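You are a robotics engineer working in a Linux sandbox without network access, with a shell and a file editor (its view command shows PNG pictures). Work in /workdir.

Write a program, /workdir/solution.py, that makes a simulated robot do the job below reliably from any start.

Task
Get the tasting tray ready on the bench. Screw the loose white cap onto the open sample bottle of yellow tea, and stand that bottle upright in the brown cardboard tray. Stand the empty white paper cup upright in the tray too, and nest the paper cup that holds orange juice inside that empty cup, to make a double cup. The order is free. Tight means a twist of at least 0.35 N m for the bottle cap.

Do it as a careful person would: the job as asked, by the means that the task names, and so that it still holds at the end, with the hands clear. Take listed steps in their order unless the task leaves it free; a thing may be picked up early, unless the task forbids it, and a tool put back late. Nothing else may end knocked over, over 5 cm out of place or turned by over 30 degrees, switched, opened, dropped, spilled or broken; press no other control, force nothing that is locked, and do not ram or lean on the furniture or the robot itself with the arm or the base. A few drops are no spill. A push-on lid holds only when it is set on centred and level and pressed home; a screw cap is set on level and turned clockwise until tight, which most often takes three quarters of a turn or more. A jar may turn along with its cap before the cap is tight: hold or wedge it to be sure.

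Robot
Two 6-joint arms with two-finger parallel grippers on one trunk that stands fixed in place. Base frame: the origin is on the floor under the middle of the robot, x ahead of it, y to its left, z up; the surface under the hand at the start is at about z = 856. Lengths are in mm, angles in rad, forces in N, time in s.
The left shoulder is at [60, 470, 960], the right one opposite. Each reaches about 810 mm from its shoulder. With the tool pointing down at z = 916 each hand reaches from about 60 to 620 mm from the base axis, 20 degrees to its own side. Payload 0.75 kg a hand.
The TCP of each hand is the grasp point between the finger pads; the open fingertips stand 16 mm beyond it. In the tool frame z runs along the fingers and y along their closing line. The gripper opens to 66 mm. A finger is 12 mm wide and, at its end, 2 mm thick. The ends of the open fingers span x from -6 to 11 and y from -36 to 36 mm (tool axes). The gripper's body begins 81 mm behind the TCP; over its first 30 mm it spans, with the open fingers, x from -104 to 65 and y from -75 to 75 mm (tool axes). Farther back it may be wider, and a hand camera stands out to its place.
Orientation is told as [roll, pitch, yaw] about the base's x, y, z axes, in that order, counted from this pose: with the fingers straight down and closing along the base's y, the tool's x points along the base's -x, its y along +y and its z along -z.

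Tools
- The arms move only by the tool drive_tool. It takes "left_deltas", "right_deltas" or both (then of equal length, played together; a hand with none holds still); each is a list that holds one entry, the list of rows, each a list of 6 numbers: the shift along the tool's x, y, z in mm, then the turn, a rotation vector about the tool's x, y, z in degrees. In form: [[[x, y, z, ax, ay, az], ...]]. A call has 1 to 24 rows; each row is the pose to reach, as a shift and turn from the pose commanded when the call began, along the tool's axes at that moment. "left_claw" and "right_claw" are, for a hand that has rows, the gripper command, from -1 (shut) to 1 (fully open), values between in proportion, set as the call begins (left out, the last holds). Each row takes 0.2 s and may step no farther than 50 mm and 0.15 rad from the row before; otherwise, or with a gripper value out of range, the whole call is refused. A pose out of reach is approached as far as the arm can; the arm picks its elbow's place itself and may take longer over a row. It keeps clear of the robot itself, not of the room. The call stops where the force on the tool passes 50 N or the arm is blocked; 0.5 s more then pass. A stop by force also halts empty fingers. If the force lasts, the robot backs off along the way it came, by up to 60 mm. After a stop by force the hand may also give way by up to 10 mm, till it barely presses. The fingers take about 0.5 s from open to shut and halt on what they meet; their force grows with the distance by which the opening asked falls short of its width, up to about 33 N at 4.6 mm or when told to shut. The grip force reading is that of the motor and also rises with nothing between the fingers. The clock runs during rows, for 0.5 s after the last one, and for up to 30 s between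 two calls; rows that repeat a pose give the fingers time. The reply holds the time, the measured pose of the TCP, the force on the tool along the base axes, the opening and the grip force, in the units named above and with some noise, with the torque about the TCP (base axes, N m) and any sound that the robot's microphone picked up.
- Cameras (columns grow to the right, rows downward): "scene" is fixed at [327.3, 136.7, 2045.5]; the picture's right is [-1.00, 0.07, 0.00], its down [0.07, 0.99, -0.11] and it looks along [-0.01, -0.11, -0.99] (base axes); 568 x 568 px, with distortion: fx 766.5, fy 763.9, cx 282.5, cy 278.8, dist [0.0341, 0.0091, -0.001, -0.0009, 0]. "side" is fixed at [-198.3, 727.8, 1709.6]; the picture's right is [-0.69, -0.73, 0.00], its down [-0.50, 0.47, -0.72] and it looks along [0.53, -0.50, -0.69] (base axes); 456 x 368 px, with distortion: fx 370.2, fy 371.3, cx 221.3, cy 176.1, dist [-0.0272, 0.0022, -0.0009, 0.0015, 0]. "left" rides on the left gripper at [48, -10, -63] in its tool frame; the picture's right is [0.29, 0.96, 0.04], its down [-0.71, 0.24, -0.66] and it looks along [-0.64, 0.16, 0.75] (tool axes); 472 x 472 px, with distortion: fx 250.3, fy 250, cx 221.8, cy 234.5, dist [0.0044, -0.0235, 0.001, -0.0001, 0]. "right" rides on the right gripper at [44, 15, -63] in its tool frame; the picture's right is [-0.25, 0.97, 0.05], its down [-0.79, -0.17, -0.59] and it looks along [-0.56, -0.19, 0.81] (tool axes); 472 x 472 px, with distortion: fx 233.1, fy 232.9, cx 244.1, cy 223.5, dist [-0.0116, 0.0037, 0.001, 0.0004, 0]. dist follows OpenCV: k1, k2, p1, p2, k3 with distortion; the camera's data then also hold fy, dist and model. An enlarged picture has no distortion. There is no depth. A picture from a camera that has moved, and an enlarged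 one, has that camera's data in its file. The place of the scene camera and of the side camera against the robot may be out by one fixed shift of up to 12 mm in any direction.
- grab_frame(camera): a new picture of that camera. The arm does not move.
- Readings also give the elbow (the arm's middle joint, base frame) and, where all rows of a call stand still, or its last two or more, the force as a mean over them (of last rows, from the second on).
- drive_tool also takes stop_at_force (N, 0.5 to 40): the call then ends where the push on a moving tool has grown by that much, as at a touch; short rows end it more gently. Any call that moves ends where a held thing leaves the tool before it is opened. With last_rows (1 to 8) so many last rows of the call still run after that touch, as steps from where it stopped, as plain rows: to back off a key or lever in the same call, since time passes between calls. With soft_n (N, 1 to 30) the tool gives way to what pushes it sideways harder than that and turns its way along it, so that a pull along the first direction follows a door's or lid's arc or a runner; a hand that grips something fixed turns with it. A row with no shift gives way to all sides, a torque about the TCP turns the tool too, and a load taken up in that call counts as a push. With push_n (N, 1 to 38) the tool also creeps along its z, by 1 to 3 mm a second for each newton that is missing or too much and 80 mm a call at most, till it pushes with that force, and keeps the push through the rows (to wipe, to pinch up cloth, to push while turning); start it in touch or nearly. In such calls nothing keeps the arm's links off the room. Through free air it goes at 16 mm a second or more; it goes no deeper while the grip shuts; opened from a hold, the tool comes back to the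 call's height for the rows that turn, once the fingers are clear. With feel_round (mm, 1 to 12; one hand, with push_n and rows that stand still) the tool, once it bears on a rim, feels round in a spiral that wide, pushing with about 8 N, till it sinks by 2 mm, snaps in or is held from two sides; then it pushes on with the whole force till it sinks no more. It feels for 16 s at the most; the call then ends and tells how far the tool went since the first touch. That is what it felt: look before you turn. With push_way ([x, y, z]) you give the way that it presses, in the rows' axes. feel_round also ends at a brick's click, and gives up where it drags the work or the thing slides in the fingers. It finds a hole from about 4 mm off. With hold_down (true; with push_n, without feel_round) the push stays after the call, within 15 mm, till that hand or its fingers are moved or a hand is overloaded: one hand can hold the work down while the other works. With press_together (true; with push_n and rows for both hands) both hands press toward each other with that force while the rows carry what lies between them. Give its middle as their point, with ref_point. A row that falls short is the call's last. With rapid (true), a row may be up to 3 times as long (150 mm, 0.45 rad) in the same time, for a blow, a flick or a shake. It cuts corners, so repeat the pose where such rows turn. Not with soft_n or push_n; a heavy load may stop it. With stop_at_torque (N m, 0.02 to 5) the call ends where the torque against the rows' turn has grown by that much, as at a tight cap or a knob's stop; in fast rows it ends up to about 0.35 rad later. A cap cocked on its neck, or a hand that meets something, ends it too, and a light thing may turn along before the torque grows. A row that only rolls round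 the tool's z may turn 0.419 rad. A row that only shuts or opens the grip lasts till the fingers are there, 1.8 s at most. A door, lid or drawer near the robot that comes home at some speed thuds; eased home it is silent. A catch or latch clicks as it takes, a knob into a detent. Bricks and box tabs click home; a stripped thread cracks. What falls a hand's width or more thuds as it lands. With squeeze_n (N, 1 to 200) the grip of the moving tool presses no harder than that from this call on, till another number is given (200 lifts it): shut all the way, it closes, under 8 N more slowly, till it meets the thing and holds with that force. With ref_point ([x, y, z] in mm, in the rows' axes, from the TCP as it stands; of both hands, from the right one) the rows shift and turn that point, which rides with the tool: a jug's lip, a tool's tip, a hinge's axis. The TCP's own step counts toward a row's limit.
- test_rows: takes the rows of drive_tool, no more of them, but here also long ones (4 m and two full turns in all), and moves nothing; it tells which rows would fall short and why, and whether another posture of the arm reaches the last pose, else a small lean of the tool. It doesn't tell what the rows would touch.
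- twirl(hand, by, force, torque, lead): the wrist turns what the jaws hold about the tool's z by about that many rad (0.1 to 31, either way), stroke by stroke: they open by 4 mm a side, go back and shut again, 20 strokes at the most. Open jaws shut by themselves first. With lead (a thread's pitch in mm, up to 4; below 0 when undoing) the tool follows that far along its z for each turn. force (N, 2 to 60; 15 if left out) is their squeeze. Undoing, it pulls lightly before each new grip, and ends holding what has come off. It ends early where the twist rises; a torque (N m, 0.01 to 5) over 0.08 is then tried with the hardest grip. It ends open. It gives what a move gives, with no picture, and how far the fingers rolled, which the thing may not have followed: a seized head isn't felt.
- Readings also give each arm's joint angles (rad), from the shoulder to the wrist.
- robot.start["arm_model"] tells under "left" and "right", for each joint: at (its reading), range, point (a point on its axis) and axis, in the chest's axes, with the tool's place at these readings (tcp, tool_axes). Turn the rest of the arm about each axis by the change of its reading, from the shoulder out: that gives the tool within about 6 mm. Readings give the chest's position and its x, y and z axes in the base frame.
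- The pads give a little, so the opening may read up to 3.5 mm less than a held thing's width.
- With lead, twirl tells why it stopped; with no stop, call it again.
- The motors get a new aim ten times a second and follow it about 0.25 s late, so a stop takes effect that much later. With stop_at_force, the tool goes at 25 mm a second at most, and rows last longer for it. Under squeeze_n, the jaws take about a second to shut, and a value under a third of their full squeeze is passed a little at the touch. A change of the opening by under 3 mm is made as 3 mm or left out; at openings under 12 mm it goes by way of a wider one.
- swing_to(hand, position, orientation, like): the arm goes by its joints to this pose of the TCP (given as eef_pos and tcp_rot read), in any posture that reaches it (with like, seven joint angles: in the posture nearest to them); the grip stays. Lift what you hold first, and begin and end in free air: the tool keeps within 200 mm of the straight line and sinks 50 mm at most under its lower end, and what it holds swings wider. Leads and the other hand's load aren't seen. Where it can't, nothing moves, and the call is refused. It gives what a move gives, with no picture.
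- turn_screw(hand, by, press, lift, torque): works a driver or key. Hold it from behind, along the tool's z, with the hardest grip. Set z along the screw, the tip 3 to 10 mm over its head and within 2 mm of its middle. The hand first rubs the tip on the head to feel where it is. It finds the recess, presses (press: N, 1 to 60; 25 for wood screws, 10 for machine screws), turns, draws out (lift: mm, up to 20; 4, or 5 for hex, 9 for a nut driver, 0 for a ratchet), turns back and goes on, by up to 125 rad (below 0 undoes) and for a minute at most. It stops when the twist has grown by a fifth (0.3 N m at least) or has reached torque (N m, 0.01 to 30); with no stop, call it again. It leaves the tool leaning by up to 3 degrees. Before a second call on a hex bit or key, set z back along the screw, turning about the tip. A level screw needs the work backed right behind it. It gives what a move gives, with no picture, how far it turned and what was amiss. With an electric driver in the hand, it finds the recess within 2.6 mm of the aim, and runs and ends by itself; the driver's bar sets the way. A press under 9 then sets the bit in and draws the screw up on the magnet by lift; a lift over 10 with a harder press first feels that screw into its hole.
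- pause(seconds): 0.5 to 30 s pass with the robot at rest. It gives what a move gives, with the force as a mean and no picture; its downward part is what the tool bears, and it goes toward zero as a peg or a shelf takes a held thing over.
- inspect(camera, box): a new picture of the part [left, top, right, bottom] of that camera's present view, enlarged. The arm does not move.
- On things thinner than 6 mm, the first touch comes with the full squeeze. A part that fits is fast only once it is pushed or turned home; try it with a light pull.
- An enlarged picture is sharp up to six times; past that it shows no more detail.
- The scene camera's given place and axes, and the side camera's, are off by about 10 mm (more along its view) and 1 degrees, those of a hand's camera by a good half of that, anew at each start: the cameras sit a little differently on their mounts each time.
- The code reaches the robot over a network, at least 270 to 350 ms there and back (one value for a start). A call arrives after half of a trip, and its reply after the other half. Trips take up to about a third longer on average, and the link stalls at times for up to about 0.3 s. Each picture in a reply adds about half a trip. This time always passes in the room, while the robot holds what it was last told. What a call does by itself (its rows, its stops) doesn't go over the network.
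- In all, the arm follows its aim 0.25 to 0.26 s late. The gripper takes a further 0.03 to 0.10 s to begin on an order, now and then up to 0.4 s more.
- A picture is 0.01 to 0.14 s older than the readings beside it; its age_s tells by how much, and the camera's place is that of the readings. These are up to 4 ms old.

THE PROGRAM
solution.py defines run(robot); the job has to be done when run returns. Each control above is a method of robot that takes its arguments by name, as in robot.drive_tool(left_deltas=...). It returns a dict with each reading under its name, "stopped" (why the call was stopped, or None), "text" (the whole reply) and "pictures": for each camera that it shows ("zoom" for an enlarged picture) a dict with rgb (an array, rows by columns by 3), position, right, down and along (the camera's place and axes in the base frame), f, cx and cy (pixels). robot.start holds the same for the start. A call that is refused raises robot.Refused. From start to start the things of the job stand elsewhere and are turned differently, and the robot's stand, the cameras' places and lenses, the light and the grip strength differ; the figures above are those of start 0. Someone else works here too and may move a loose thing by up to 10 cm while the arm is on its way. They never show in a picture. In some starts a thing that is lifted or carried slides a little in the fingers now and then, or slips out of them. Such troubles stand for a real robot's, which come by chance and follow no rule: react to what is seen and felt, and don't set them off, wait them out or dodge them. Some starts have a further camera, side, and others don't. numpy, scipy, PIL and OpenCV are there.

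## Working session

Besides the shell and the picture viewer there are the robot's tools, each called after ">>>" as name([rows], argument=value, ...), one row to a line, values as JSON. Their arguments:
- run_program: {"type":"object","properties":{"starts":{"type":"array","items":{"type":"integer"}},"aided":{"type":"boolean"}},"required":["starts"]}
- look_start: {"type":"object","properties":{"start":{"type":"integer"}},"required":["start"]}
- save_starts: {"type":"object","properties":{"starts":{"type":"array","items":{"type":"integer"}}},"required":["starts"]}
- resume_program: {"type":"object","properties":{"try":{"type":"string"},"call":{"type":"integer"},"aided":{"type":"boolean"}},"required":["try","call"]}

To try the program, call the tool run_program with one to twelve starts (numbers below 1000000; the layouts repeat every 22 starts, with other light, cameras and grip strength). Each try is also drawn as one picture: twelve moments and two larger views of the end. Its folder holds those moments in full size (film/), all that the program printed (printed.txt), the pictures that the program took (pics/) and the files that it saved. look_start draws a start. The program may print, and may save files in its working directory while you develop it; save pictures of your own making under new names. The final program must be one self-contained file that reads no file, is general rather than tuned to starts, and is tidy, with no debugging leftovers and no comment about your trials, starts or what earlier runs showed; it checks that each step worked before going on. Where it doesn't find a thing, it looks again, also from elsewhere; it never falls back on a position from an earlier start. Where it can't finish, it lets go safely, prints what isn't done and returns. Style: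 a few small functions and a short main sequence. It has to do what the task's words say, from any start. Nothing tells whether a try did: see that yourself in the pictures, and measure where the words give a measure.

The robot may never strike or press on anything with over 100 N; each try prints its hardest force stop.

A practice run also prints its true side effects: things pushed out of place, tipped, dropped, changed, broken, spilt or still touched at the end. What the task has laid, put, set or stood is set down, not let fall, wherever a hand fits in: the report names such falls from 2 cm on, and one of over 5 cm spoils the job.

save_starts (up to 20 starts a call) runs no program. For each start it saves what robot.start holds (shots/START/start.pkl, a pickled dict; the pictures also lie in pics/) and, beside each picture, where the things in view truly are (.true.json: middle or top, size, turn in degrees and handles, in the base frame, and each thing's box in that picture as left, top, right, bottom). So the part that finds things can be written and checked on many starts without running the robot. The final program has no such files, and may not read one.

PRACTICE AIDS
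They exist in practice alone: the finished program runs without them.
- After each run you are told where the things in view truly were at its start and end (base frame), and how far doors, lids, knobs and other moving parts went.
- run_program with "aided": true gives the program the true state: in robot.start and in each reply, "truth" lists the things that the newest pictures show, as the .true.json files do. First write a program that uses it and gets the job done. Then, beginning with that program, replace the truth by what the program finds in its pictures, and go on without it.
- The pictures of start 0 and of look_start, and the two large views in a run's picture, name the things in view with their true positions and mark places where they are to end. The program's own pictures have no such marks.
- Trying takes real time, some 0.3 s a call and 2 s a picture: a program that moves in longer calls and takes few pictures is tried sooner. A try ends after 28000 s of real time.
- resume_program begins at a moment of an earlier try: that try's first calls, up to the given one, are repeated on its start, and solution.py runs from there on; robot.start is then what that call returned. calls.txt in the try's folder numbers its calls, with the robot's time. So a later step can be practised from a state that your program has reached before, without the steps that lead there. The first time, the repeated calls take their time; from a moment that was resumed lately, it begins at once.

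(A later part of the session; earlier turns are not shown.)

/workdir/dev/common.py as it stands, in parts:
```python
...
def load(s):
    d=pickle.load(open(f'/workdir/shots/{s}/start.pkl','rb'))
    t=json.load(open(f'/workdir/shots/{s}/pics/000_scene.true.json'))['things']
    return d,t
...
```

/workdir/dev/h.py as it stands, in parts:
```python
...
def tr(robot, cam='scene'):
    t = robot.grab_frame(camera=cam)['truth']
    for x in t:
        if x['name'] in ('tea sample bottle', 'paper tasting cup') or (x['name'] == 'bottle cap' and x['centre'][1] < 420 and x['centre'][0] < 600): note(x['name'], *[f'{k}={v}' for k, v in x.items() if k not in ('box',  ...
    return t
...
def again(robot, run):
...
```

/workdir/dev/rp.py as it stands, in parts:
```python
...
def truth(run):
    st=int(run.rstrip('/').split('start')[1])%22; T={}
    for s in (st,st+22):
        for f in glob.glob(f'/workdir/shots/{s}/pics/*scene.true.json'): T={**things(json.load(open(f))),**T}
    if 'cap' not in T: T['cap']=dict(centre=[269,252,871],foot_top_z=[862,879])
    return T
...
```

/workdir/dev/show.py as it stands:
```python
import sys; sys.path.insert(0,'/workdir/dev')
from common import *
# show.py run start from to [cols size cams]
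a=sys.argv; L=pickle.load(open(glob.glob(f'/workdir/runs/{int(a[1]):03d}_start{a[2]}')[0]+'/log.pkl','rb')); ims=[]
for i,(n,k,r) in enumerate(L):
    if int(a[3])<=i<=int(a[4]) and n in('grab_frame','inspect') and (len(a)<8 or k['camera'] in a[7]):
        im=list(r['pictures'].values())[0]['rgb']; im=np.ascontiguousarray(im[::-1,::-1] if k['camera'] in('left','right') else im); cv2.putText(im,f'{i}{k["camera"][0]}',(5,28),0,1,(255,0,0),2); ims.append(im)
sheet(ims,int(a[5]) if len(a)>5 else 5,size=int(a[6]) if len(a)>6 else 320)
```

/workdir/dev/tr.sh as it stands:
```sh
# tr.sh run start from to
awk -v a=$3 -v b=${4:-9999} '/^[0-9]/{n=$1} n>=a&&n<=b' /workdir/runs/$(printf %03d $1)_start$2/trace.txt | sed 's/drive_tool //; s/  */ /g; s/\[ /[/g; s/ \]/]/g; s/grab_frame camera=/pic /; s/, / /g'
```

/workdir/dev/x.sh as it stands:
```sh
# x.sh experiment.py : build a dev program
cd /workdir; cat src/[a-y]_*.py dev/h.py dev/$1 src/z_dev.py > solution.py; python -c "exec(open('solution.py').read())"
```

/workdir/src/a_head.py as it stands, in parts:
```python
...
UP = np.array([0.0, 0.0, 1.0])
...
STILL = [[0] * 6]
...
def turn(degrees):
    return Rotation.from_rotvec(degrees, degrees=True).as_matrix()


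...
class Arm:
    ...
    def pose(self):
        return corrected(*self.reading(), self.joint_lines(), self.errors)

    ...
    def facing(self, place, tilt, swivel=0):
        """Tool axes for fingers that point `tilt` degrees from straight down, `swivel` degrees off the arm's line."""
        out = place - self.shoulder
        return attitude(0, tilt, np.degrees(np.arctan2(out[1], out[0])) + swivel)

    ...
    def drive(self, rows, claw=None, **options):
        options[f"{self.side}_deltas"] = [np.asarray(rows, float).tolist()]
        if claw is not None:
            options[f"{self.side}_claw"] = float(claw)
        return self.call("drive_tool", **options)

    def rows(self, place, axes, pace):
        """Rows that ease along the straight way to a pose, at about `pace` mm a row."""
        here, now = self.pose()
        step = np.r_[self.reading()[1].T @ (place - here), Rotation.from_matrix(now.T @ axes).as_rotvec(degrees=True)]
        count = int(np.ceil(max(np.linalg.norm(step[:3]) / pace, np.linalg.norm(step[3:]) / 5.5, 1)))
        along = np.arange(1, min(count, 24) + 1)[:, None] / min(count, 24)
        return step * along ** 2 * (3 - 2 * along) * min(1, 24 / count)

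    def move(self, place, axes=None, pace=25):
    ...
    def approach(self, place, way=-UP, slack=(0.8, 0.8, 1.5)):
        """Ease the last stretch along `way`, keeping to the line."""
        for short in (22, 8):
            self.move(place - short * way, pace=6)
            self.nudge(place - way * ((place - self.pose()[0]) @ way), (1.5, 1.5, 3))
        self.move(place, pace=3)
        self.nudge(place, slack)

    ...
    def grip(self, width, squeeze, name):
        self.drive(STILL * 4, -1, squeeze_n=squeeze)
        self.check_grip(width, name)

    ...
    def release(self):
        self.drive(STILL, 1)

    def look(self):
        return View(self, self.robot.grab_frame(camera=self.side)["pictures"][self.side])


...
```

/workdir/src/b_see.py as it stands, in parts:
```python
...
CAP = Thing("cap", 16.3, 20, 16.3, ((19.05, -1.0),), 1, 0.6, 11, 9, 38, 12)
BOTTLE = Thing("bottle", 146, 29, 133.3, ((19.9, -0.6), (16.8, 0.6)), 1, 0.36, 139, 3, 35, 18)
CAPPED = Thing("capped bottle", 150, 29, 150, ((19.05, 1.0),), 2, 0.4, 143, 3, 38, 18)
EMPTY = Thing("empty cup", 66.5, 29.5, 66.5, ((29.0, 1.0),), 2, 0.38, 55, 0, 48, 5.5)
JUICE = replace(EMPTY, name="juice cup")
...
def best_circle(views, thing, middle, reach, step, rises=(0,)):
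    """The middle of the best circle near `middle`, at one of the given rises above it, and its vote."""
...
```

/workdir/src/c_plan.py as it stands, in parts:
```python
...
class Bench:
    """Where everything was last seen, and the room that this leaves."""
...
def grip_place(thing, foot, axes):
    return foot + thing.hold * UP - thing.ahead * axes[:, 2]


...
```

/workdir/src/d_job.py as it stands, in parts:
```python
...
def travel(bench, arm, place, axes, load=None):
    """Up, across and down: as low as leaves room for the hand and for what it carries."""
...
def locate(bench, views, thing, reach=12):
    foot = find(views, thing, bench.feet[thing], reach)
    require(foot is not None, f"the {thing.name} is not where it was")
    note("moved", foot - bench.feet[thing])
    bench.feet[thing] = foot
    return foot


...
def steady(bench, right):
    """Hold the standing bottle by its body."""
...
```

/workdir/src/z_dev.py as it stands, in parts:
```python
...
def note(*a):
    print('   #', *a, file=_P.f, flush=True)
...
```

>>> resume_program(try="015_start9", call=137, aided=true)

```text
start 9: the program ran to its end; ended at 384 s after 80 calls; force stops 0; side effects: none; picture: runs/016_start9/film.png
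truly, at the start (base frame, mm): tea sample bottle middle [421.0, 242.0, 923.0], turned 73.0 degrees; delivery tray top [488.0, -48.0, 854.0], turned 5.0 degrees; paper tasting cup middle [465.0, -242.0, 883.0], turned 71.0 degrees; paper tasting cup middle [365.0, -272.0, 883.0], turned 148.0 degrees; bottle cap middle [347.0, 79.0, 858.0], turned -148.0 degrees; cardboard delivery tray middle [488.0, -48.0, 878.0], turned 5.0 degrees; delivery card middle [590.0, -222.0, 850.0], turned -85.0 degrees; spares drawer middle [403.0, -332.0, 724.0], slid to 0.0 (shut 0.0, open 330.0); stationery drawer middle [410.0, 62.0, 724.0], slid to 0.0 (shut 0.0, open 330.0)
truly, at the end (base frame, mm): tea sample bottle middle [391.0, 196.0, 923.0], turned 61.0 degrees; delivery tray top [488.0, -48.0, 854.0], turned 5.0 degrees; paper tasting cup middle [507.0, -68.0, 887.0], turned 84.0 degrees; paper tasting cup middle [507.0, -68.0, 912.0], turned 157.0 degrees; bottle cap middle [422.0, -16.0, 862.0], turned 56.0 degrees; cardboard delivery tray middle [488.0, -48.0, 878.0], turned 5.0 degrees; stationery drawer middle [410.0, 62.0, 724.0], slid to 0.0 (shut 0.0, open 330.0); delivery card middle [590.0, -222.0, 850.0], turned -85.0 degrees; kitchen scale tare button middle [697.0, -204.0, 869.0], slid to -0.0 (shut 0.0, open 2.0); kitchen scale middle [773.0, -136.0, 859.0], turned -81.0 degrees; spares drawer middle [403.0, -332.0, 724.0], slid to 0.0 (shut 0.0, open 330.0)
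truly, parts that move: spares drawer slides from 0 (shut) to 330 (open) mm: 0 at the start, 0 to 0 on the way, 0 at the end; stationery drawer slides from 0 (shut) to 330 (open) mm: 0 at the start, 0 to 0 on the way, 0 at the end; tag drawer slides from 0 (shut) to 330 (open) mm: 0 at the start, 0 to 0 on the way, 0 at the end; kitchen scale tare button slides from 0 (shut) to 2 (open) mm: -0 at the start, -0 to -0 on the way, -0 at the end; power button slides from 0 (shut) to 3 (open) mm: -0 at the start, -0 to -0 on the way, -0 at the end; print button slides from 0 (shut) to 3 (open) mm: -0 at the start, -0 to -0 on the way, -0 at the end; sticker roll lid turns from 0 (shut) to 105 (open) degrees: -0 at the start, -0 to -0 on the way, -0 at the end
not done: the capped bottle is not where it was
```

```bash
cd /workdir && sh dev/tr.sh 16 9 0 | grep -v "paper\|T cup" | cut -c1-330; python dev/show.py 16 9 0 199 5 320
```

```text
1 218.3 pause seconds=0.5
 # == steady
 # == travel
2 223.2 right 20x[-325.4 377.1 6.2 -14.6 -42.8 -34.] -> [374.2 118.2 1059.1] F[-13.6 -26.2 -10.4] Tz-0.06 w65.8 g0.0
 # move err [5.4 -7.3 -5.6] q [0. 1. -0.1]
3 224.4 right 2x[-7.2 7.8 -1.3 2.4 -2.2 -1.4] -> [367.9 127.4 1061.6] F[7.6 11.9 7.5] Tz0.02 w65.8 g0.1
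 # move err [-0.9 1.7 -3.5] q [-0. 1. -0.1]
4 pic right
 T bottle [402 189 923] yaw 64.0 tilt 0 foot 850.0
 T cap [276 362 1079] yaw -121.0 tilt 1 foot 1071.0
 T tray [488 -48 878] yaw 5.0 tilt 0 foot 850.0
 # find bottle [401.6 188.8 982.8] vote 0.93 views 1
 # moved [-1.4 -0.2 0.]
5 227.4 swing_to hand=right position=[353.5 96.4 1038.3] orientation=[-0. -1.4 1.1] like=[1.1 0.7 0. 0.7 -0. 0. -0.] -> [353.1 99.9 1007.9] F[7.4 16.5 -3.9] Tz0.06 w65.8 g0.1
6 229.3 right 5x[7.8 8.3 40.2 -1.4 -2.5 -4.9] -> [365.2 131.6 1013.9] F[-6.4 -15.6 3.2] Tz0.03 w65.8 g0.0
 # move err [2.3 -6.1 21.] q [-0. -0.4 -0.1]
7 232.5 right 12x[69.5 10.6 12. -0.4 1.6 -0.2] -> [363.3 139.1 944.0] F[-5.1 -12.2 5.8] Tz0.03 w65.8 g0.1
 # move err [1.2 0.8 1.2] q [-0. -0.5 -0.1]
 # nudge err [1.2 0.8 1.2] q [-0. -0.5 -0.1]
8 234.7 right 7x[1. -0.3 41.9 0. 0. 0.] -> [381.6 176.9 937.4] F[-10.4 -18.8 3.9] Tz-0.02 w65.8 g0.1
 # move err [-0.3 1.2 -0.3] q [-0. -0.4 -0.1]
 # nudge err [-0.8 0.4 -0.2] q [-0. -0.4 -0.1]
9 236.2 right 3x[-0.2 -1.2 13.1 0. 0. 0.] -> [386.9 187.5 935.3] F[-10.6 -22.1 3.3] Tz0.02 w65.8 g0.1
 # move err [-1.5 -0.4 -0.8] q [-0. -0.4 -0.1]
 # nudge err [-1.1 0.4 -0.9] q [-0. -0.4 -0.1]
10 237.8 right 4x[-0.8 -1.5 8.9 0. 0. 0.] -> [390.7 196.7 935.1] F[-12.1 -21.7 3.6] Tz-0.01 w65.8 g0.1
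 # move err [-1.6 2. 0.] q [-0. -0.3 -0.]
11 239.5 right 2x[0.4 -2.3 -1. 0.2 -0.8 -0.] -> [392.5 196.2 935.9] F[-6.7 -10.7 5.3] Tz-0.07 w65.8 g0.1
12 240.8 right 2x[0.2 -0.6 -1.3 0.1 -1. -0.] -> [393.8 195.3 938.6] F[1.8 6.3 3.7] Tz-0.05 w65.8 g0.0
13 242.0 right 2x[3.5 1.8 -0.4 -0.1 0.7 0.] -> [393.8 195.1 938.4] F[0.7 2.5 3.1] Tz0.0 w65.8 g0.1
14 243.2 right 2x[3.3 1.8 -0.4 -0.1 0.6 0.] -> [393.4 193.9 934.3] F[-1.1 -3.9 3.7] Tz0.07 w65.8 g0.2
15 244.4 right 2x[-0.2 1.5 0.3 -0.1 0.2 0.] -> [391.8 194.6 932.9] F[3.8 3.7 4.1] Tz0.05 w65.8 g0.2
 # nudge err [-0.3 -0.3 -2.1] q [-0.1 -0.4 -0.]
16 pic right
17 247.1 squeeze_n=22 right 4x[0. 0. 0. 0. 0. 0.] right_claw=-1.0 -> [391.1 194.9 932.7] F[0.8 -1.6 3.7] Tz0.05 w53.2 g19.5
18 pic right
19 pic scene
 T cap [275 362 1079] yaw -121.0 tilt 1 foot 1070.0
 # tea sample bottle centre=[402.0 189.0 923.0] yaw=64.0 tilt=0 foot_top_z=[850.0 997.0]
 # bottle cap centre=[275.0 362.0 1079.0] yaw=-121.0 tilt=1 foot_top_z=[1070.0 1088.0]
 # == screw_on
20 pic left
 # held [-1.6 0.5 1.5] 0.6229494
 # == travel cap
21 255.1 left 24x[-181.9 -96.1 36.8 -0.7 0.3 -131.6] -> [397.7 198.5 1049.9] F[-8.2 7.4 -3.6] Tz-0.03 w39.0 g9.1
22 256.3 left 2x[10.5 -0.6 -0.9 0.4 0.6 -5.5] -> [401.4 189.0 1050.5] F[-14.6 13.9 -8.9] Tz-0.06 w39.0 g9.7
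 # move err [0.4 0.5 -0.1] q [-0. 1.6 2.6]
23 257.4 left 1x[0.3 0.6 -0.2 0. 0. 0.] -> [400.3 187.4 1050.3] F[-6.1 5.4 -1.7] Tz0.02 w39.0 g9.7
 # move err [-0.7 -1.1 -0.3] q [-0. 1.6 2.6]
24 pic left
 T cap [399 188 1042] yaw 16.0 tilt 0 foot 1034.0
 # find bottle [401.7 189.9 982.8] vote 0.55 views 1
 # moved [0.1 1.1 0.]
25 259.1 left 2x[-1.7 -1.4 9.7 0. 0. 0.] -> [401.3 187.3 1042.2] F[4.5 -5.3 7.7] Tz0.05 w39.0 g9.8
 # move err [0.2 -2.3 1.6] q [-0. 1.6 2.6]
26 260.4 left 2x[-2.1 -0.8 0. -0.2 -0.4 0.] -> [401.3 189.4 1039.6] F[-6.5 4.6 -4.3] Tz0.04 w39.0 g9.7
 # nudge err [0.2 -0.2 -2.6] q [-0. 1.6 2.6]
27 261.8 left 3x[-0.1 0.2 13. 0. 0. 0.] -> [401.5 189.4 1027.6] F[6.4 -5.9 6.3] Tz0.01 w39.0 g9.0
 # move err [0.4 -0.2 1.] q [-0. 1.6 2.6]
 # nudge err [0.4 -0.2 0.] q [-0. 1.6 2.6]
28 263.2 left 3x[-0.2 0.4 9. 0. 0. 0.] -> [401.3 189.8 1017.3] F[7.2 -6.8 5.9] Tz0.03 w39.0 g9.8
 # move err [0.2 0.2 -1.3] q [-0. 1.5 2.6]
 # nudge err [0.2 0.2 -1.3] q [-0. 1.5 2.6]
29 pic left
 T cap [400 191 1008] yaw 16.0 tilt 0 foot 1000.0
30 265.9 left 7x[0.3 0.4 13.7 0. 0. 0.] -> [401.8 189.7 1012.5] F[0.4 0.3 6.1] Tz0.0 w39.0 g9.8
 # move err [0.7 0.1 8.9] q [-0. 1.5 2.6]
31 pic left
 T cap [401 191 1004] yaw 16.0 tilt 4 foot 994.0
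 # sunk [-0.7 -0.1 3.1]
32 282.3 push_n=8 feel_round=4 left 2x[0. 0. 0. 0. 0. 0.] -> [401.3 189.5 1002.6] F[-4.5 2.8 0.2] Tz0.02 w39.0 g9.9 !! the left tool went since the first touch: [-0.3 -0.2 -7.9] !! stopped in row 2 (left hand): it sank and bears again or is held from two sides; the commanded pose is now the measured one STOP stopped in row 2 (le
33 pic left
 T bottle [401 189 923] yaw 64.0 tilt 0 foot 850.0
 T cap [399 192 998] yaw 17.0 tilt 24 foot 980.0
 # sunk [-0.2 0.1 13.]
34 284.1 push_n=4 stop_at_torque=0.3 left 24x[0. 0. 0. 0. 0. 312.] -> [401.4 188.6 1002.2] F[-3.3 2.2 -4.5] Tz-0.04 w39.0 g10.4 !! stopped in row 3 (left hand): the torque grew by the amount asked; the commanded pose is now the measured one STOP stopped in row 3 (left hand): the torque grew by the amount asked; the commanded pos
35 pic left
 T cap [400 190 998] yaw 7.0 tilt 11 foot 984.0
36 315.1 twirl hand=left by=9 force=20 torque=0.55 lead=3 -> [402.0 189.4 1002.3] F[4.9 -2.8 4.4] Tz0.0 w38.0 g18.5 !! fingers rolled: 5.114 !! strokes: 5 !! stopped: the arm has no room for the strokes STOP the arm has no room for the strokes
37 pic left
 T cap [402 189 995] yaw 68.0 tilt 0 foot 986.0
38 317.6 left 1x[0. 0. 0. 0. 0. 0.] left_claw=1.0 -> [401.9 189.4 1002.3] F[-4.8 2.2 -3.6] Tz0.05 w66.0 g0.0
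39 320.1 left 8x[1.1 0.7 -58.3 0. 0. 0.] -> [399.7 188.6 1054.8] F[-6.3 5.6 -9.3] Tz0.04 w66.0 g0.0
 # move err [-1.4 -1. -5.8] q [0. 1.6 -3.1]
40 pic left
 # find capped bottle [400.9 190.1 999.5] vote 0.94 views 1
 # moved [-0.8 0.2 0.]
41 pic scene
 # tea sample bottle centre=[401.0 189.0 923.0] yaw=64.0 tilt=0 foot_top_z=[850.0 997.0]
 # bottle cap centre=[402.0 189.0 995.0] yaw=68.0 tilt=0 foot_top_z=[986.0 1003.0]
 # == travel
42 322.3 left 24x[-146.9 -53.4 -25.8 -1.2 -1.2 128.4] -> [399.9 188.3 1056.3] F[-6.1 4.4 -8.2] Tz0.01 w66.0 g0.0 !! left hand out of reach approached as far as the arm can: row 2 (row 2: joint 6 at its end (1 is at the shoulder); short by 4.0 mm and 0.052 rad)
43 323.5 left 24x[-147. -53.7 -25.3 -1.5 -1.2 128.5] -> [399.0 187.6 1056.1] F[5.5 -3.9 1.7] Tz-0.03 w66.0 g0.2 !! left hand out of reach approached as far as the arm can: row 2 (row 2: joint 6 at its end (1 is at the shoulder); short by 4.0 mm and 0.035 rad)
44 324.9 left 24x[-147. -53.9 -25.4 -1.5 -1.2 128.3] -> [397.6 185.5 1056.2] F[4.9 -2.9 -0.2] Tz0.0 w66.0 g0.0 !! left hand out of reach approached as far as the arm can: row 3 (row 3: joint 6 at its end (1 is at the shoulder); short by 7.0 mm and 0.087 rad)
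45 326.2 left 24x[-147.4 -54.9 -25.1 -1.5 -1. 128.] -> [395.9 184.5 1056.2] F[7.8 -4.8 0.5] Tz-0.01 w66.0 g0.0 !! left hand out of reach approached as far as the arm can: row 2 (row 2: joint 6 at its end (1 is at the shoulder); short by 3.0 mm and 0.035 rad)
 # move err [116.5 -175.2 -28.4] q [-0. 1.6 -3.1]
46 327.6 left 24x[-151.9 -57.4 -25.6 -1.5 -0.7 131.9] -> [394.5 184.0 1053.7] F[16.4 -13.9 7.9] Tz0.01 w66.0 g0.0 !! left hand out of reach approached as far as the arm can: row 3 (row 3: joint 6 at its end (1 is at the shoulder); short by 7.0 mm and 0.087 rad)
47 328.8 left 24x[-151.7 -57.5 -26.1 -1.1 -0.1 131.6] -> [393.5 183.7 1052.4] F[17.6 -14.0 6.7] Tz-0.02 w66.0 g0.0 !! left hand out of reach approached as far as the arm can: row 2 (row 2: joint 6 at its end (1 is at the shoulder); short by 4.0 mm and 0.035 rad)
48 330.0 left 24x[-151.4 -57.9 -26.6 -1. -0. 131.5] -> [392.2 182.5 1052.2] F[12.3 -9.9 1.8] Tz0.05 w66.0 g0.0 !! left hand out of reach approached as far as the arm can: row 2 (row 2: joint 6 at its end (1 is at the shoulder); short by 3.0 mm and 0.035 rad)
49 331.3 left 24x[-151.4 -58.8 -26.4 -0.8 -0. 131.4] -> [390.0 182.2 1051.3] F[18.1 -14.0 7.5] Tz0.03 w66.0 g0.1 !! left hand out of reach approached as far as the arm can: row 2 (row 2: joint 6 at its end (1 is at the shoulder); short by 3.0 mm and 0.035 rad)
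 # move err [110.6 -177.5 -33.3] q [-0. 1.6 -3.1]
 # == leave_bottle
50 332.5 right 1x[0. 0. 0. 0. 0. 0.] right_claw=1.0 -> [390.6 195.2 932.8] F[1.5 3.5 -0.2] Tz-0.03 w66.0 g0.1
51 335.1 right 9x[-9.2 0.9 -66.1 0. 0. 0.] -> [362.5 138.1 932.6] F[8.8 18.4 -9.0] Tz0.04 w66.0 g0.0
 # move err [1.8 -0.3 -16.5] q [-0. -0.5 -0.1]
52 337.9 right 10x[-104. -5.1 -54.7 -0.4 -1.2 -0.] -> [341.5 101.8 1047.8] F[7.1 16.1 -4.3] Tz-0.03 w66.0 g0.0
 # move err [-2.2 -0.3 4.4] q [-0.1 -0.4 -0.]
53 340.8 swing_to hand=right position=[300. -150. 1089.5] orientation=[0. -0.3 0.9] like=[1.1 0.4 0. 1.7 -0. -0. -0.] -> [300.7 -147.1 1073.2] F[3.2 6.2 -2.7] Tz0.02 w66.0 g0.1
 # plan capped bottle [(np.float64(1.0) 45)]
 # == pick capped bottle
 # == travel
54 341.9 left 1x[0.1 -0.1 -3.4 0. 0. 0.] -> [388.8 182.9 1051.2] F[1.9 -0.5 -8.2] Tz-0.02 w66.0 g0.0
 # move err [-1.1 0.7 -3.6] q [-0. 1.6 -3.1]
 # nudge err [-1.1 0.7 -3.6] q [-0. 1.6 -3.1]
55 347.5 left 24x[2.2 -9.2 -2.4 -49.1 -1.3 -119.9] -> [398.1 189.6 1061.4] F[15.7 -6.4 3.6] Tz-0.21 w66.0 g0.0
56 350.1 left 9x[5.3 -2.7 5.1 -17.7 0.4 -45.6] -> [396.8 189.6 1053.9] F[12.9 -9.5 3.7] Tz0.02 w66.0 g0.1
 # move err [-1. -0.6 -0.8] q [-0. 0.6 0.]
 # nudge err [-1. -0.6 -0.8] q [-0. 0.6 0.]
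57 351.2 left 1x[6.2 1.1 6.8 0.2 -0.5 0.2] -> [396.2 189.2 1047.3] F[8.9 -9.9 4.2] Tz0.01 w66.0 g0.0
 # move err [-1.5 -1. 2.6] q [-0. 0.5 0.]
58 pic left
 T cap [401 189 995] yaw 68.0 tilt 0 foot 986.0
 # find capped bottle [406.1 186.6 999.5] vote 0.52 views 1
 # moved [5.2 -3.6 0.]
59 353.7 left 6x[16.9 2. 26.4 0. 0. 0.] -> [401.9 186.4 1028.5] F[0.0 -0.3 7.3] Tz0.04 w66.0 g0.0
 # move err [-0.8 0. 11.8] q [-0. 0.4 0.]
 # nudge err [-0.8 0. 0.] q [-0. 0.4 0.]
60 355.5 left 5x[18.4 0.3 18.1 0. 0. 0.] -> [402.0 187.5 1003.0] F[0.0 -2.4 8.7] Tz-0.02 w66.0 g0.0
 # move err [-0.6 1.3 0.3] q [-0. 0.3 0.]
 # nudge err [-0.6 1.3 0.] q [-0. 0.3 0.]
61 356.9 left 3x[5.2 -0.7 6.6 0. 0. 0.] -> [403.0 186.9 994.3] F[2.1 0.4 7.5] Tz0.0 w66.0 g0.1
 # move err [0.4 0.7 -0.4] q [-0. 0.3 0.]
 # nudge err [0.4 0.7 -0.4] q [-0. 0.3 0.]
62 pic left
63 360.2 squeeze_n=18 left 4x[0. 0. 0. 0. 0. 0.] left_claw=-1.0 -> [402.5 186.7 993.3] F[-3.3 1.3 3.4] Tz-0.01 w37.2 g15.4
64 pic left
 T cap [402 189 995] yaw 67.0 tilt 0 foot 986.0
65 362.7 left 6x[-23.1 -0.2 -21.2 0. 1.8 -0.3] -> [402.7 186.9 1005.8] F[2.1 -1.9 -10.7] Tz-0.03 w37.2 g15.4
 # move err [-0.1 0.5 -18.9] q [-0. 0.4 0.]
66 364.0 left 2x[-13. 0.1 -13.6 -0.1 4.6 0.] -> [403.2 187.4 1028.6] F[-2.5 3.8 -8.0] Tz0.0 w37.2 g15.5
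 # nudge err [0.1 0.6 3.9] q [-0. 0.6 0.]
67 pic left
 T bottle [391 196 923] yaw 61.0 tilt 0 foot 850.0
 T cap [402 190 1031] yaw 68.0 tilt 7 foot 1020.0
 # == travel capped bottle
68 366.3 left 5x[-34.5 0.2 -42.9 0. 0. 0.] -> [403.4 187.5 1077.7] F[2.1 -1.1 -8.6] Tz-0.05 w37.2 g15.3
 # move err [-0. -0.2 -5.9] q [-0. 0.8 0.]
69 367.7 left 2x[-3.6 0. -4.6 -0. 0.2 -0.] -> [404.1 187.2 1085.0] F[0.8 -0.7 -9.3] Tz-0.01 w37.2 g15.8
 # nudge err [0.6 -0.5 1.4] q [-0. 0.8 0.]
70 371.4 left 14x[-114.9 -148.8 90.4 9.3 -7.1 10.6] -> [422.9 -17.4 1102.5] F[-11.2 18.1 -9.9] Tz-0.02 w37.2 g15.6
 # move err [0.4 3.6 18.7] q [-0. 0.8 0.]
71 372.6 left 2x[11.6 -2.4 14.9 0. -0.6 0.] -> [423.5 -22.3 1089.7] F[2.5 -2.7 7.4] Tz-0.03 w37.2 g15.0
 # nudge err [1.1 -1.3 5.9] q [-0. 0.8 0.]
72 374.8 left 7x[45.4 -0.9 39.7 0.5 2.2 -0.2] -> [421.0 -23.3 1029.2] F[1.2 -2.2 6.5] Tz0.03 w37.2 g15.3
 # move err [-1.1 -2.1 -0.2] q [-0. 0.6 0.]
73 pic left
 T cap [420 -20 1031] yaw 54.0 tilt 0 foot 1023.0
 # == put capped bottle
74 376.5 left 2x[6.3 2.1 4.8 0. 0. 0.] -> [420.8 -21.7 1020.9] F[0.5 -2.8 5.8] Tz0.01 w37.2 g15.4
 # move err [-1.3 -0.5 -0.5] q [-0. 0.6 0.]
 # nudge err [-1.3 -0.5 0.] q [-0. 0.6 0.]
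75 377.9 left 3x[9.4 1.2 9.8 0. 0. 0.] -> [422.1 -21.2 1008.9] F[1.1 -3.2 7.0] Tz0.0 w37.2 g15.2
 # move err [0.1 0.1 1.5] q [-0. 0.6 0.]
 # nudge err [0.1 0.1 0.] q [-0. 0.6 0.]
76 379.5 left 4x[6.8 -0.2 6.7 0. 0. 0.] -> [422.5 -21.3 999.0] F[1.1 -2.5 6.3] Tz0.02 w37.2 g15.3
 # move err [0.5 0. -0.4] q [-0. 0.5 0.]
 # nudge err [0.5 0. -0.4] q [-0. 0.5 0.]
77 pic left
 T cap [422 -18 1001] yaw 54.0 tilt 0 foot 993.0
78 381.6 left 1x[0. 0. 0. 0. 0. 0.] left_claw=1.0 -> [421.8 -21.2 998.7] F[-1.8 1.5 0.0] Tz0.01 w66.0 g0.1
79 383.8 left 7x[-36.2 0.3 -35.4 -0. 0.3 -0.1] -> [422.6 -21.7 1026.7] F[-4.3 6.9 -8.0] Tz0.0 w66.0 g0.1
 # move err [0.4 -0.6 -22.6] q [-0. 0.7 -0.]
80 pic left
 T cap [422 -16 862] yaw 56.0 tilt 0 foot 854.0
 # find capped bottle [422.4 -14.8 1004.] vote 0.15 views 1
```

View /workdir/dev/v.png

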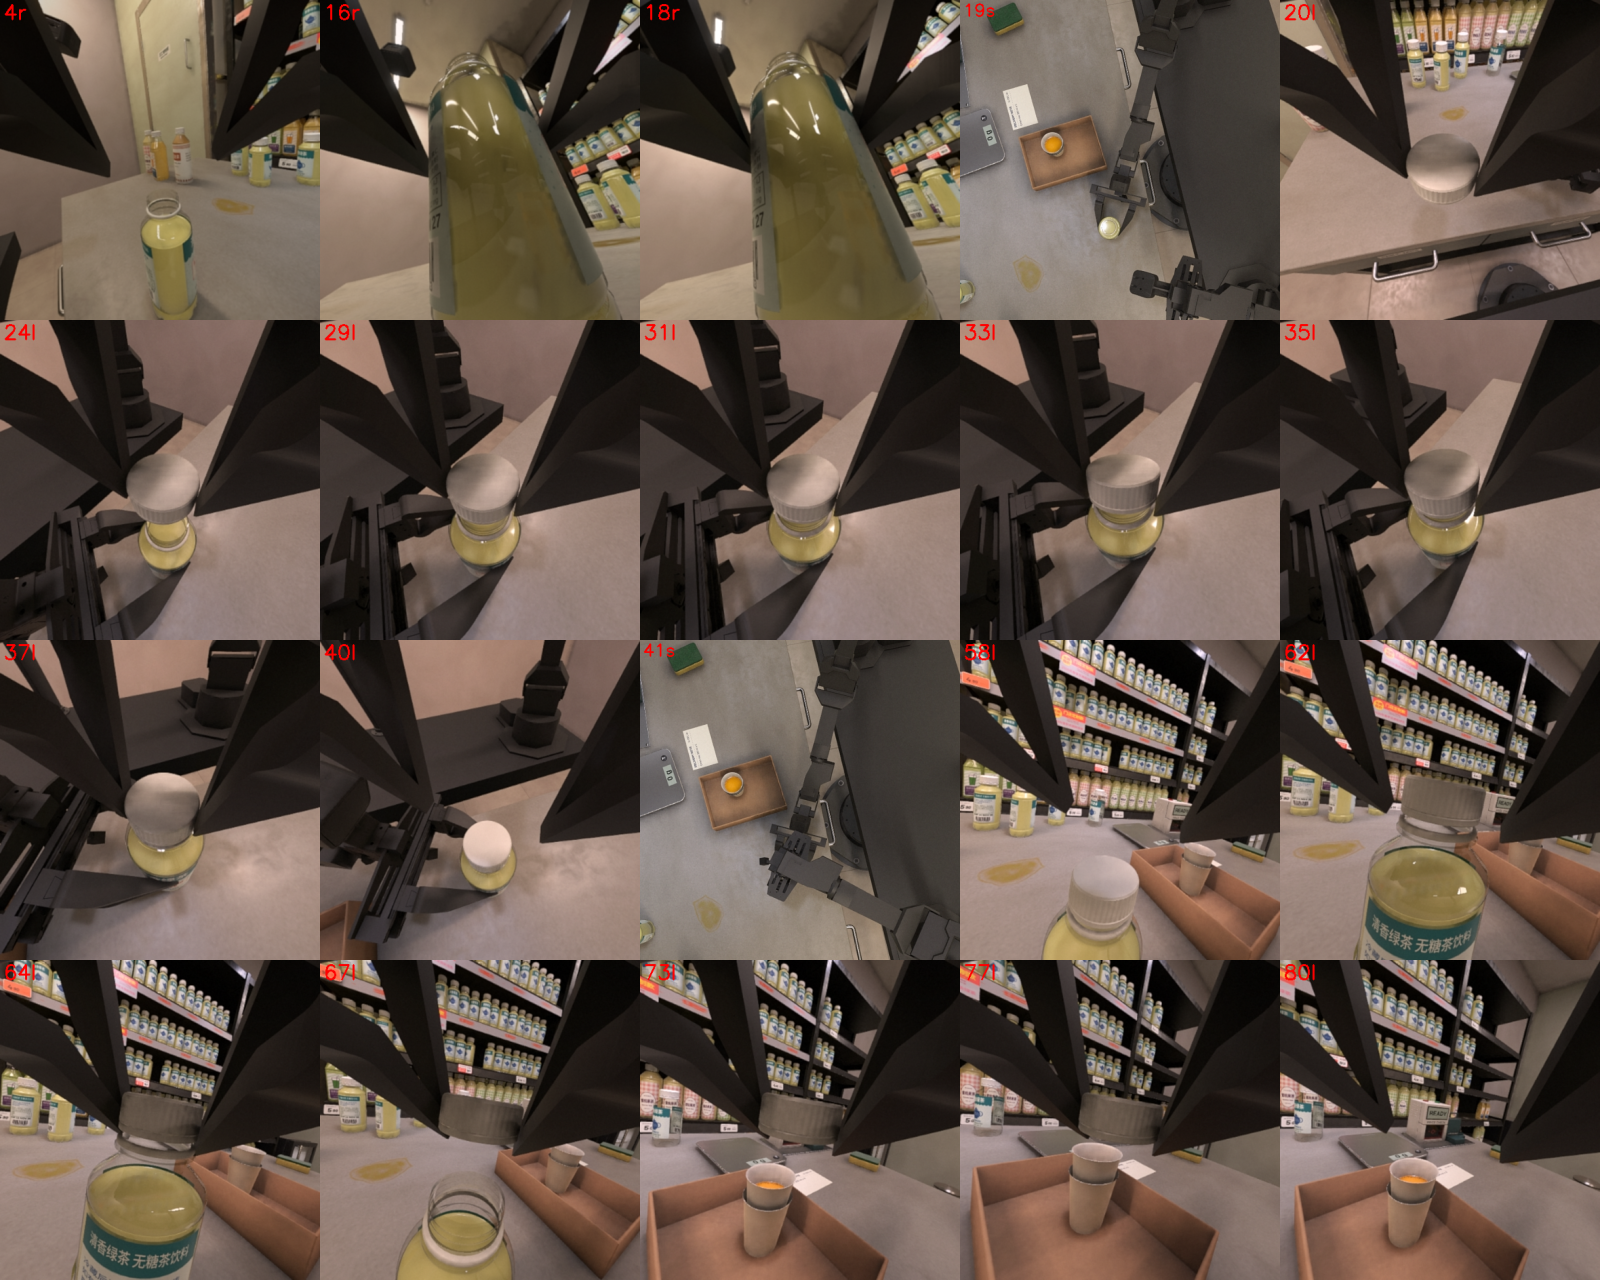

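```bash
cd /workdir
sed -n '136,158p' runs/016_start9/calls.txt | cut -c1-100 | awk 'NR<4||NR>19'; python - <<'E'
import json,glob,collections,pickle
S=collections.defaultdict(collections.Counter)
for f in glob.glob('shots/*/pics/*scene.true.json'):
    for t in json.load(open(f))['things']:
        if t['name'] in('tea sample bottle','paper tasting cup') or t['name']=='bottle cap' and t['centre'][2]<900: S[t['name']][tuple(t['size'])+(t['tilt'],)]+=1
print(dict(S))
print(pickle.load(open('shots/0/start.pkl','rb'))['arm_model']['left']['range'])
E
```

```text
136 215.9 s drive_tool
137 217.0 s drive_tool
138 218.3 s pause
155 247.4 s grab_frame
156 247.9 s grab_frame
157 248.4 s grab_frame
158 255.1 s drive_tool
{'tea sample bottle': Counter({(58.0, 56.0, 146.0, 0): 40}), 'paper tasting cup': Counter({(59.0, 58.0, 66.0, 0): 80}), 'bottle cap': Counter({(40.0, 39.0, 16.0, 0): 38})}
[[-3.05433, 3.05433], [-1.81514, 1.22173], [0.0, 0.0], [0.03491, 3.10669], [-3.05433, 3.05433], [-1.8326, 2.19911], [-3.05433, 3.05433]]
```

```bash
cd /workdir && cat > dev/e11.py <<'E'
def roll(arm, to, pace=23, **k):
    by = np.degrees(arm['joint angles'][6]) - to
    n = int(min(24, np.ceil(abs(by) / pace)))
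    return arm.drive([[0, 0, 0, 0, 0, by * i / n] for i in range(1, n + 1)], **k)
def run(robot):
    left, right = again(robot, '015_start9')
    bench = Bench(); bench.level = 849.5; bench.front = (0.014, 278); bench.tray = (np.array([488, -47.3, 849.5]), turn(5 * UP)[:, :2], np.array([105.2, 76.4]))
    bench.feet = {BOTTLE: np.array([403, 189, 849.5]), EMPTY: np.array([506, -67, 854.]), JUICE: np.array([506, -67, 879.]), CAP: np.array([348, 80, 849.5])}
    left.grip(38, 28, 'cap')
    axes = left.facing(bench.feet[BOTTLE], 0, 150)
    travel(bench, left, grip_place(CAP, bench.feet[BOTTLE] + (BOTTLE.height + 35) * UP, axes), axes, CAP)
    view = left.look()
    mouth = locate(bench, [view], BOTTLE) + BOTTLE.height * UP
    note('ring', *best_circle([view], BOTTLE, bench.feet[BOTTLE] + BOTTLE.mark * UP, 4, .25, np.arange(-5, 5, .5)))
    top = best_circle([view], CAPPED, left.pose()[0] - 4 * UP, 5, .25, np.arange(-6, 6, .5))
    off = top[0] - left.pose()[0]; note('held', off, top[1])
    place = mouth + CAP.height * UP - off
    left.approach(place + 3 * UP, slack=(0.5, 0.5, 1.5))
    left.look(); tr(robot)
    left.move(place - 12 * UP, pace=2)
    left.look()
    note('sunk', place - left.pose()[0])
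    if left.pose()[0][2] > place[2] - 6:
        left.drive(STILL * 2, push_n=8, feel_round=4)
        left.look()
        note('sunk', place - left.pose()[0])
    left.grip(38, 20, 'cap')
    for stroke in range(3):
        for to in (90, 30, -30, -90, -150):
            r = roll(left, to, 10, push_n=4, stop_at_torque=0.5); left.look()
            if r['stopped']: break
        if r['stopped']: break
        left.release(); roll(left, 150); left.grip(38, 20, 'cap')
    tr(robot)
    for i in range(4):
        left.drive([[0, 0, 0, 0, 0, 3]] * 3); note('right torque', right['wrist_torque'] * 100); tr(robot)
    left.release()
    left.move(place + 45 * UP, pace=8); left.look(); tr(robot)
E
sh dev/x.sh e11.py
```

```text
(no output)
```

>>> resume_program(try="016_start9", call=156, aided=true)

```text
start 9: the program ran to its end; ended at 315 s after 44 calls; force stops 0; side effects: tea sample is still touched; picture: runs/017_start9/film.png
truly, at the start (base frame, mm): tea sample bottle middle [421.0, 242.0, 923.0], turned 73.0 degrees; delivery tray top [488.0, -48.0, 854.0], turned 5.0 degrees; paper tasting cup middle [465.0, -242.0, 883.0], turned 71.0 degrees; paper tasting cup middle [365.0, -272.0, 883.0], turned 148.0 degrees; bottle cap middle [347.0, 79.0, 858.0], turned -148.0 degrees; cardboard delivery tray middle [488.0, -48.0, 878.0], turned 5.0 degrees; delivery card middle [590.0, -222.0, 850.0], turned -85.0 degrees; spares drawer middle [403.0, -332.0, 724.0], slid to 0.0 (shut 0.0, open 330.0); stationery drawer middle [410.0, 62.0, 724.0], slid to 0.0 (shut 0.0, open 330.0)
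truly, at the end (base frame, mm): tea sample bottle middle [402.0, 188.0, 924.0], turned 63.0 degrees; delivery tray top [488.0, -48.0, 854.0], turned 5.0 degrees; paper tasting cup middle [507.0, -68.0, 887.0], turned 84.0 degrees; paper tasting cup middle [507.0, -68.0, 912.0], turned 157.0 degrees; bottle cap middle [400.0, 188.0, 992.0], turned 103.0 degrees; stationery drawer middle [410.0, 62.0, 724.0], slid to 0.0 (shut 0.0, open 330.0); cardboard delivery tray middle [488.0, -48.0, 878.0], turned 5.0 degrees; tag drawer middle [418.0, 455.0, 724.0], slid to 0.0 (shut 0.0, open 330.0); green tea bottle middle [825.0, 265.0, 923.0], turned 21.0 degrees; bottle cap middle [825.0, 265.0, 992.0], turned 21.0 degrees
truly, parts that move: spares drawer slides from 0 (shut) to 330 (open) mm: 0 at the start, 0 to 0 on the way, 0 at the end; stationery drawer slides from 0 (shut) to 330 (open) mm: 0 at the start, 0 to 0 on the way, 0 at the end; tag drawer slides from 0 (shut) to 330 (open) mm: 0 at the start, 0 to 0 on the way, 0 at the end
```

```bash
cd /workdir && sh dev/tr.sh 17 9 0 | grep -v "paper\|T cup\|pic \|move err" | cut -c1-260; python dev/show.py 17 9 0 199 6 266 left
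```

```text
1 249.4 pause seconds=0.5
2 251.0 squeeze_n=28 left 4x[0. 0. 0. 0. 0. 0.] left_claw=-1.0 -> [275.3 363.4 1087.9] F[-0.8 2.3 0.6] Tz-0.07 w38.5 g25.4
 # == travel cap
3 256.6 left 24x[-183.3 -95.6 37.1 -0.8 0.2 -131.8] -> [399.0 199.0 1049.3] F[-13.8 12.2 -8.7] Tz-0.05 w38.5 g24.9
4 257.9 left 2x[10.8 -0.6 -1.5 0.2 0.3 -5.6] -> [402.0 188.1 1051.3] F[-14.7 13.2 -9.4] Tz-0.04 w38.5 g24.8
5 258.9 left 1x[-0.3 -0.6 0.7 0.1 0.2 -0.1] -> [402.4 187.2 1051.5] F[-9.4 7.6 -3.0] Tz0.02 w38.5 g25.6
 T bottle [402 189 923] yaw 64.0 tilt 0 foot 850.0
 T cap [401 188 1043] yaw 16.0 tilt 0 foot 1035.0
 T tray [488 -48 878] yaw 5.0 tilt 0 foot 850.0
 # find bottle [402.1 189.6 982.8] vote 0.57 views 1
 # moved [-0.9 0.6 0.]
 # ring [401.7 190.4 979.8] 0.45895734
 # held [-2.1 2.2 -2.] 0.49748746
7 262.1 left 3x[0.7 -0.8 12.6 0. 0. 0.] -> [404.1 185.8 1041.9] F[3.2 -1.7 6.8] Tz-0.01 w38.5 g24.6
 # nudge err [0.6 -1.2 0.] q [-0. 1.6 2.6]
8 263.6 left 3x[-1.3 0.4 16.9 0. 0. 0.] -> [404.1 186.3 1023.3] F[4.8 -3.6 7.0] Tz0.03 w38.5 g24.8
 # nudge err [0.6 -0.7 0.] q [-0. 1.5 2.6]
9 265.1 left 3x[-0.8 0.4 6.4 0. 0. 0.] -> [402.9 187.1 1014.6] F[6.2 -5.9 6.3] Tz-0.01 w38.5 g25.2
10 266.3 left 2x[0.2 -0.6 -2.3 0.1 0.1 -0.] -> [402.8 187.2 1014.3] F[-2.9 1.9 0.0] Tz0.0 w38.5 g25.3
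11 267.5 left 2x[0.2 -0.7 -2.6 0.1 0.1 -0.] -> [402.7 187.8 1015.6] F[-12.8 9.2 -8.2] Tz0.0 w38.5 g25.1
12 268.8 left 2x[1. -0.5 -1.4 0.1 0.3 -0.] -> [403.6 188.2 1015.8] F[-6.0 3.9 -3.1] Tz0.02 w38.5 g24.5
13 270.0 left 2x[1.1 0.4 -1.2 0.1 0.2 -0.] -> [404.4 187.6 1017.4] F[-6.9 5.2 -5.4] Tz0.02 w38.5 g24.9
14 271.2 left 2x[0.2 1. -0. -0. -0.1 0.] -> [404.5 187.6 1017.5] F[-9.9 9.3 -8.5] Tz-0.03 w38.5 g25.5
 # nudge err [1. 0.6 0.6] q [-0. 1.5 2.6]
 T cap [404 189 1009] yaw 16.0 tilt 0 foot 1000.0
 # tea sample bottle centre=[402.0 189.0 923.0] yaw=64.0 tilt=0 foot_top_z=[850.0 997.0]
 # bottle cap centre=[404.0 189.0 1009.0] yaw=16.0 tilt=0 foot_top_z=[1000.0 1017.0]
17 274.6 left 8x[0.3 1.3 15.5 0. 0. 0.] -> [405.5 186.6 1013.8] F[11.5 -7.9 20.1] Tz-0.03 w38.5 g25.0
 T cap [405 187 1005] yaw 16.0 tilt 1 foot 996.0
 # sunk [-2. 0.4 0.1]
19 287.1 push_n=8 feel_round=4 left 2x[0. 0. 0. 0. 0. 0.] -> [401.3 189.5 1003.6] F[-3.7 3.0 0.1] Tz-0.01 w38.5 g24.3 !! the left tool went since the first touch: [-4.1 2.9 -10.4] !! stopped in row 2 (left hand): it sank and bears again or is held from two sid
 T bottle [401 189 924] yaw 64.0 tilt 1 foot 850.0
 T cap [401 190 995] yaw 15.0 tilt 1 foot 986.0
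 # sunk [2.2 -2.5 10.3]
21 289.2 squeeze_n=20 left 4x[0. 0. 0. 0. 0. 0.] left_claw=-1.0 -> [401.2 189.5 1003.6] F[-4.8 3.8 -1.3] Tz-0.01 w38.5 g19.0
22 291.5 push_n=4 stop_at_torque=0.5 left 7x[0. 0. 0. 0. 0. 60.3] -> [400.7 188.6 1002.9] F[-3.9 3.2 0.3] Tz0.05 w38.5 g19.9
 T bottle [403 188 924] yaw 64.0 tilt 1 foot 850.0
 T cap [401 189 994] yaw -45.0 tilt 2 foot 985.0
24 294.1 push_n=4 stop_at_torque=0.5 left 7x[0. 0. 0. 0. 0. 60.6] -> [401.9 188.7 1001.6] F[-4.8 2.3 0.9] Tz0.04 w38.5 g19.0
 T bottle [404 188 924] yaw 64.0 tilt 1 foot 850.0
 T cap [403 188 994] yaw -107.0 tilt 1 foot 985.0
26 296.6 push_n=4 stop_at_torque=0.5 left 6x[0. 0. 0. 0. 0. 59.7] -> [402.4 188.8 1000.7] F[3.5 -2.0 10.6] Tz0.0 w38.5 g19.5
 T cap [403 187 993] yaw -166.0 tilt 2 foot 984.0
28 299.3 push_n=4 stop_at_torque=0.5 left 7x[0. 0. 0. 0. 0. 60.4] -> [402.2 189.6 999.7] F[-3.9 2.8 6.0] Tz0.04 w38.2 g18.8
 T bottle [403 188 924] yaw 64.0 tilt 2 foot 850.0
 T cap [401 188 993] yaw 133.0 tilt 2 foot 983.0
30 301.6 push_n=4 stop_at_torque=0.5 left 6x[0. 0. 0. 0. 0. 59.8] -> [405.2 189.8 999.5] F[-0.4 3.2 0.3] Tz-0.09 w38.0 g17.7 !! stopped in row 6 (left hand): the torque grew by the amount asked; the commanded pose is now the measured one STOP stopped in row 6 
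 T bottle [402 188 924] yaw 63.0 tilt 2 foot 850.0
 T cap [400 188 992] yaw 112.0 tilt 2 foot 983.0
 # tea sample bottle centre=[402.0 188.0 924.0] yaw=63.0 tilt=2 foot_top_z=[850.0 998.0]
 # bottle cap centre=[400.0 188.0 992.0] yaw=112.0 tilt=2 foot_top_z=[983.0 1001.0]
33 304.0 left 3x[0. 0. 0. 0. 0. 3.] -> [405.2 189.6 999.5] F[6.0 -4.5 4.1] Tz0.12 w38.0 g18.3
 # right torque [-34. 14. -10.]
 T cap [400 188 992] yaw 110.0 tilt 2 foot 983.0
 # tea sample bottle centre=[402.0 188.0 924.0] yaw=63.0 tilt=2 foot_top_z=[850.0 998.0]
 # bottle cap centre=[400.0 188.0 992.0] yaw=110.0 tilt=2 foot_top_z=[983.0 1001.0]
35 305.9 left 3x[0. 0. 0. 0. 0. 3.] -> [405.1 189.5 999.5] F[6.2 -4.4 3.4] Tz0.09 w38.0 g17.9
 # right torque [-30. 12. -15.]
 T cap [400 188 992] yaw 107.0 tilt 2 foot 983.0
 # tea sample bottle centre=[402.0 188.0 924.0] yaw=63.0 tilt=2 foot_top_z=[850.0 999.0]
 # bottle cap centre=[400.0 188.0 992.0] yaw=107.0 tilt=2 foot_top_z=[983.0 1001.0]
37 307.8 left 3x[0. 0. 0. 0. 0. 3.] -> [404.9 189.1 999.6] F[1.5 -3.0 2.6] Tz0.1 w38.0 g18.0
 # right torque [-34. 10. -12.]
 T cap [400 188 992] yaw 104.0 tilt 2 foot 983.0
 # tea sample bottle centre=[402.0 188.0 924.0] yaw=63.0 tilt=2 foot_top_z=[850.0 999.0]
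 # bottle cap centre=[400.0 188.0 992.0] yaw=104.0 tilt=2 foot_top_z=[983.0 1001.0]
39 309.6 left 3x[0. 0. 0. 0. 0. 3.] -> [404.9 189.1 999.6] F[2.5 -3.5 1.5] Tz0.62 w38.0 g17.6
 # right torque [-40. -1. -48.]
 T cap [400 188 992] yaw 103.0 tilt 2 foot 983.0
 # tea sample bottle centre=[402.0 188.0 924.0] yaw=63.0 tilt=2 foot_top_z=[850.0 999.0]
 # bottle cap centre=[400.0 188.0 992.0] yaw=103.0 tilt=2 foot_top_z=[983.0 1001.0]
41 311.8 left 1x[0. 0. 0. 0. 0. 0.] left_claw=1.0 -> [404.9 189.1 999.6] F[-6.3 4.6 -3.3] Tz0.01 w66.0 g0.1
42 314.2 left 8x[1.1 4.8 -59.2 0. 0. 0.] -> [402.2 187.4 1053.1] F[-5.8 6.6 -8.7] Tz0.0 w66.0 g0.0
 # tea sample bottle centre=[402.0 188.0 924.0] yaw=63.0 tilt=2 foot_top_z=[850.0 999.0]
 # bottle cap centre=[400.0 188.0 992.0] yaw=103.0 tilt=2 foot_top_z=[983.0 1001.0]
```

```bash
cd /workdir
cat > dev/e12.py <<'E'
def run(robot):
    left, right = again(robot, '015_start9')
    def step(d):
        left.drive([[0, 0, 0, 0, 0, d]] * 2); t = robot.grab_frame(camera='left')['truth']
        note('R', right['wrist_torque'][2], 'q6 %.1f' % np.degrees(left['joint angles'][6]), [(x['name'][-3:], x['yaw']) for x in t if x['name'] in ('tea sample bottle', 'bottle cap') and x['centre'][0] < 500])
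    left.grip(38, 20, 'cap')
    for i in range(5): step(-1)
    for i in range(6): step(2)
    left.grip(38, 200, 'cap'); right.grip(54, 200, 'b')
    for i in range(5): step(3)
    left.release(); left.grip(38, 200, 'cap')
    for i in range(6): step(-1)
E
sh dev/x.sh e12.py
```

```text
(no output)
```

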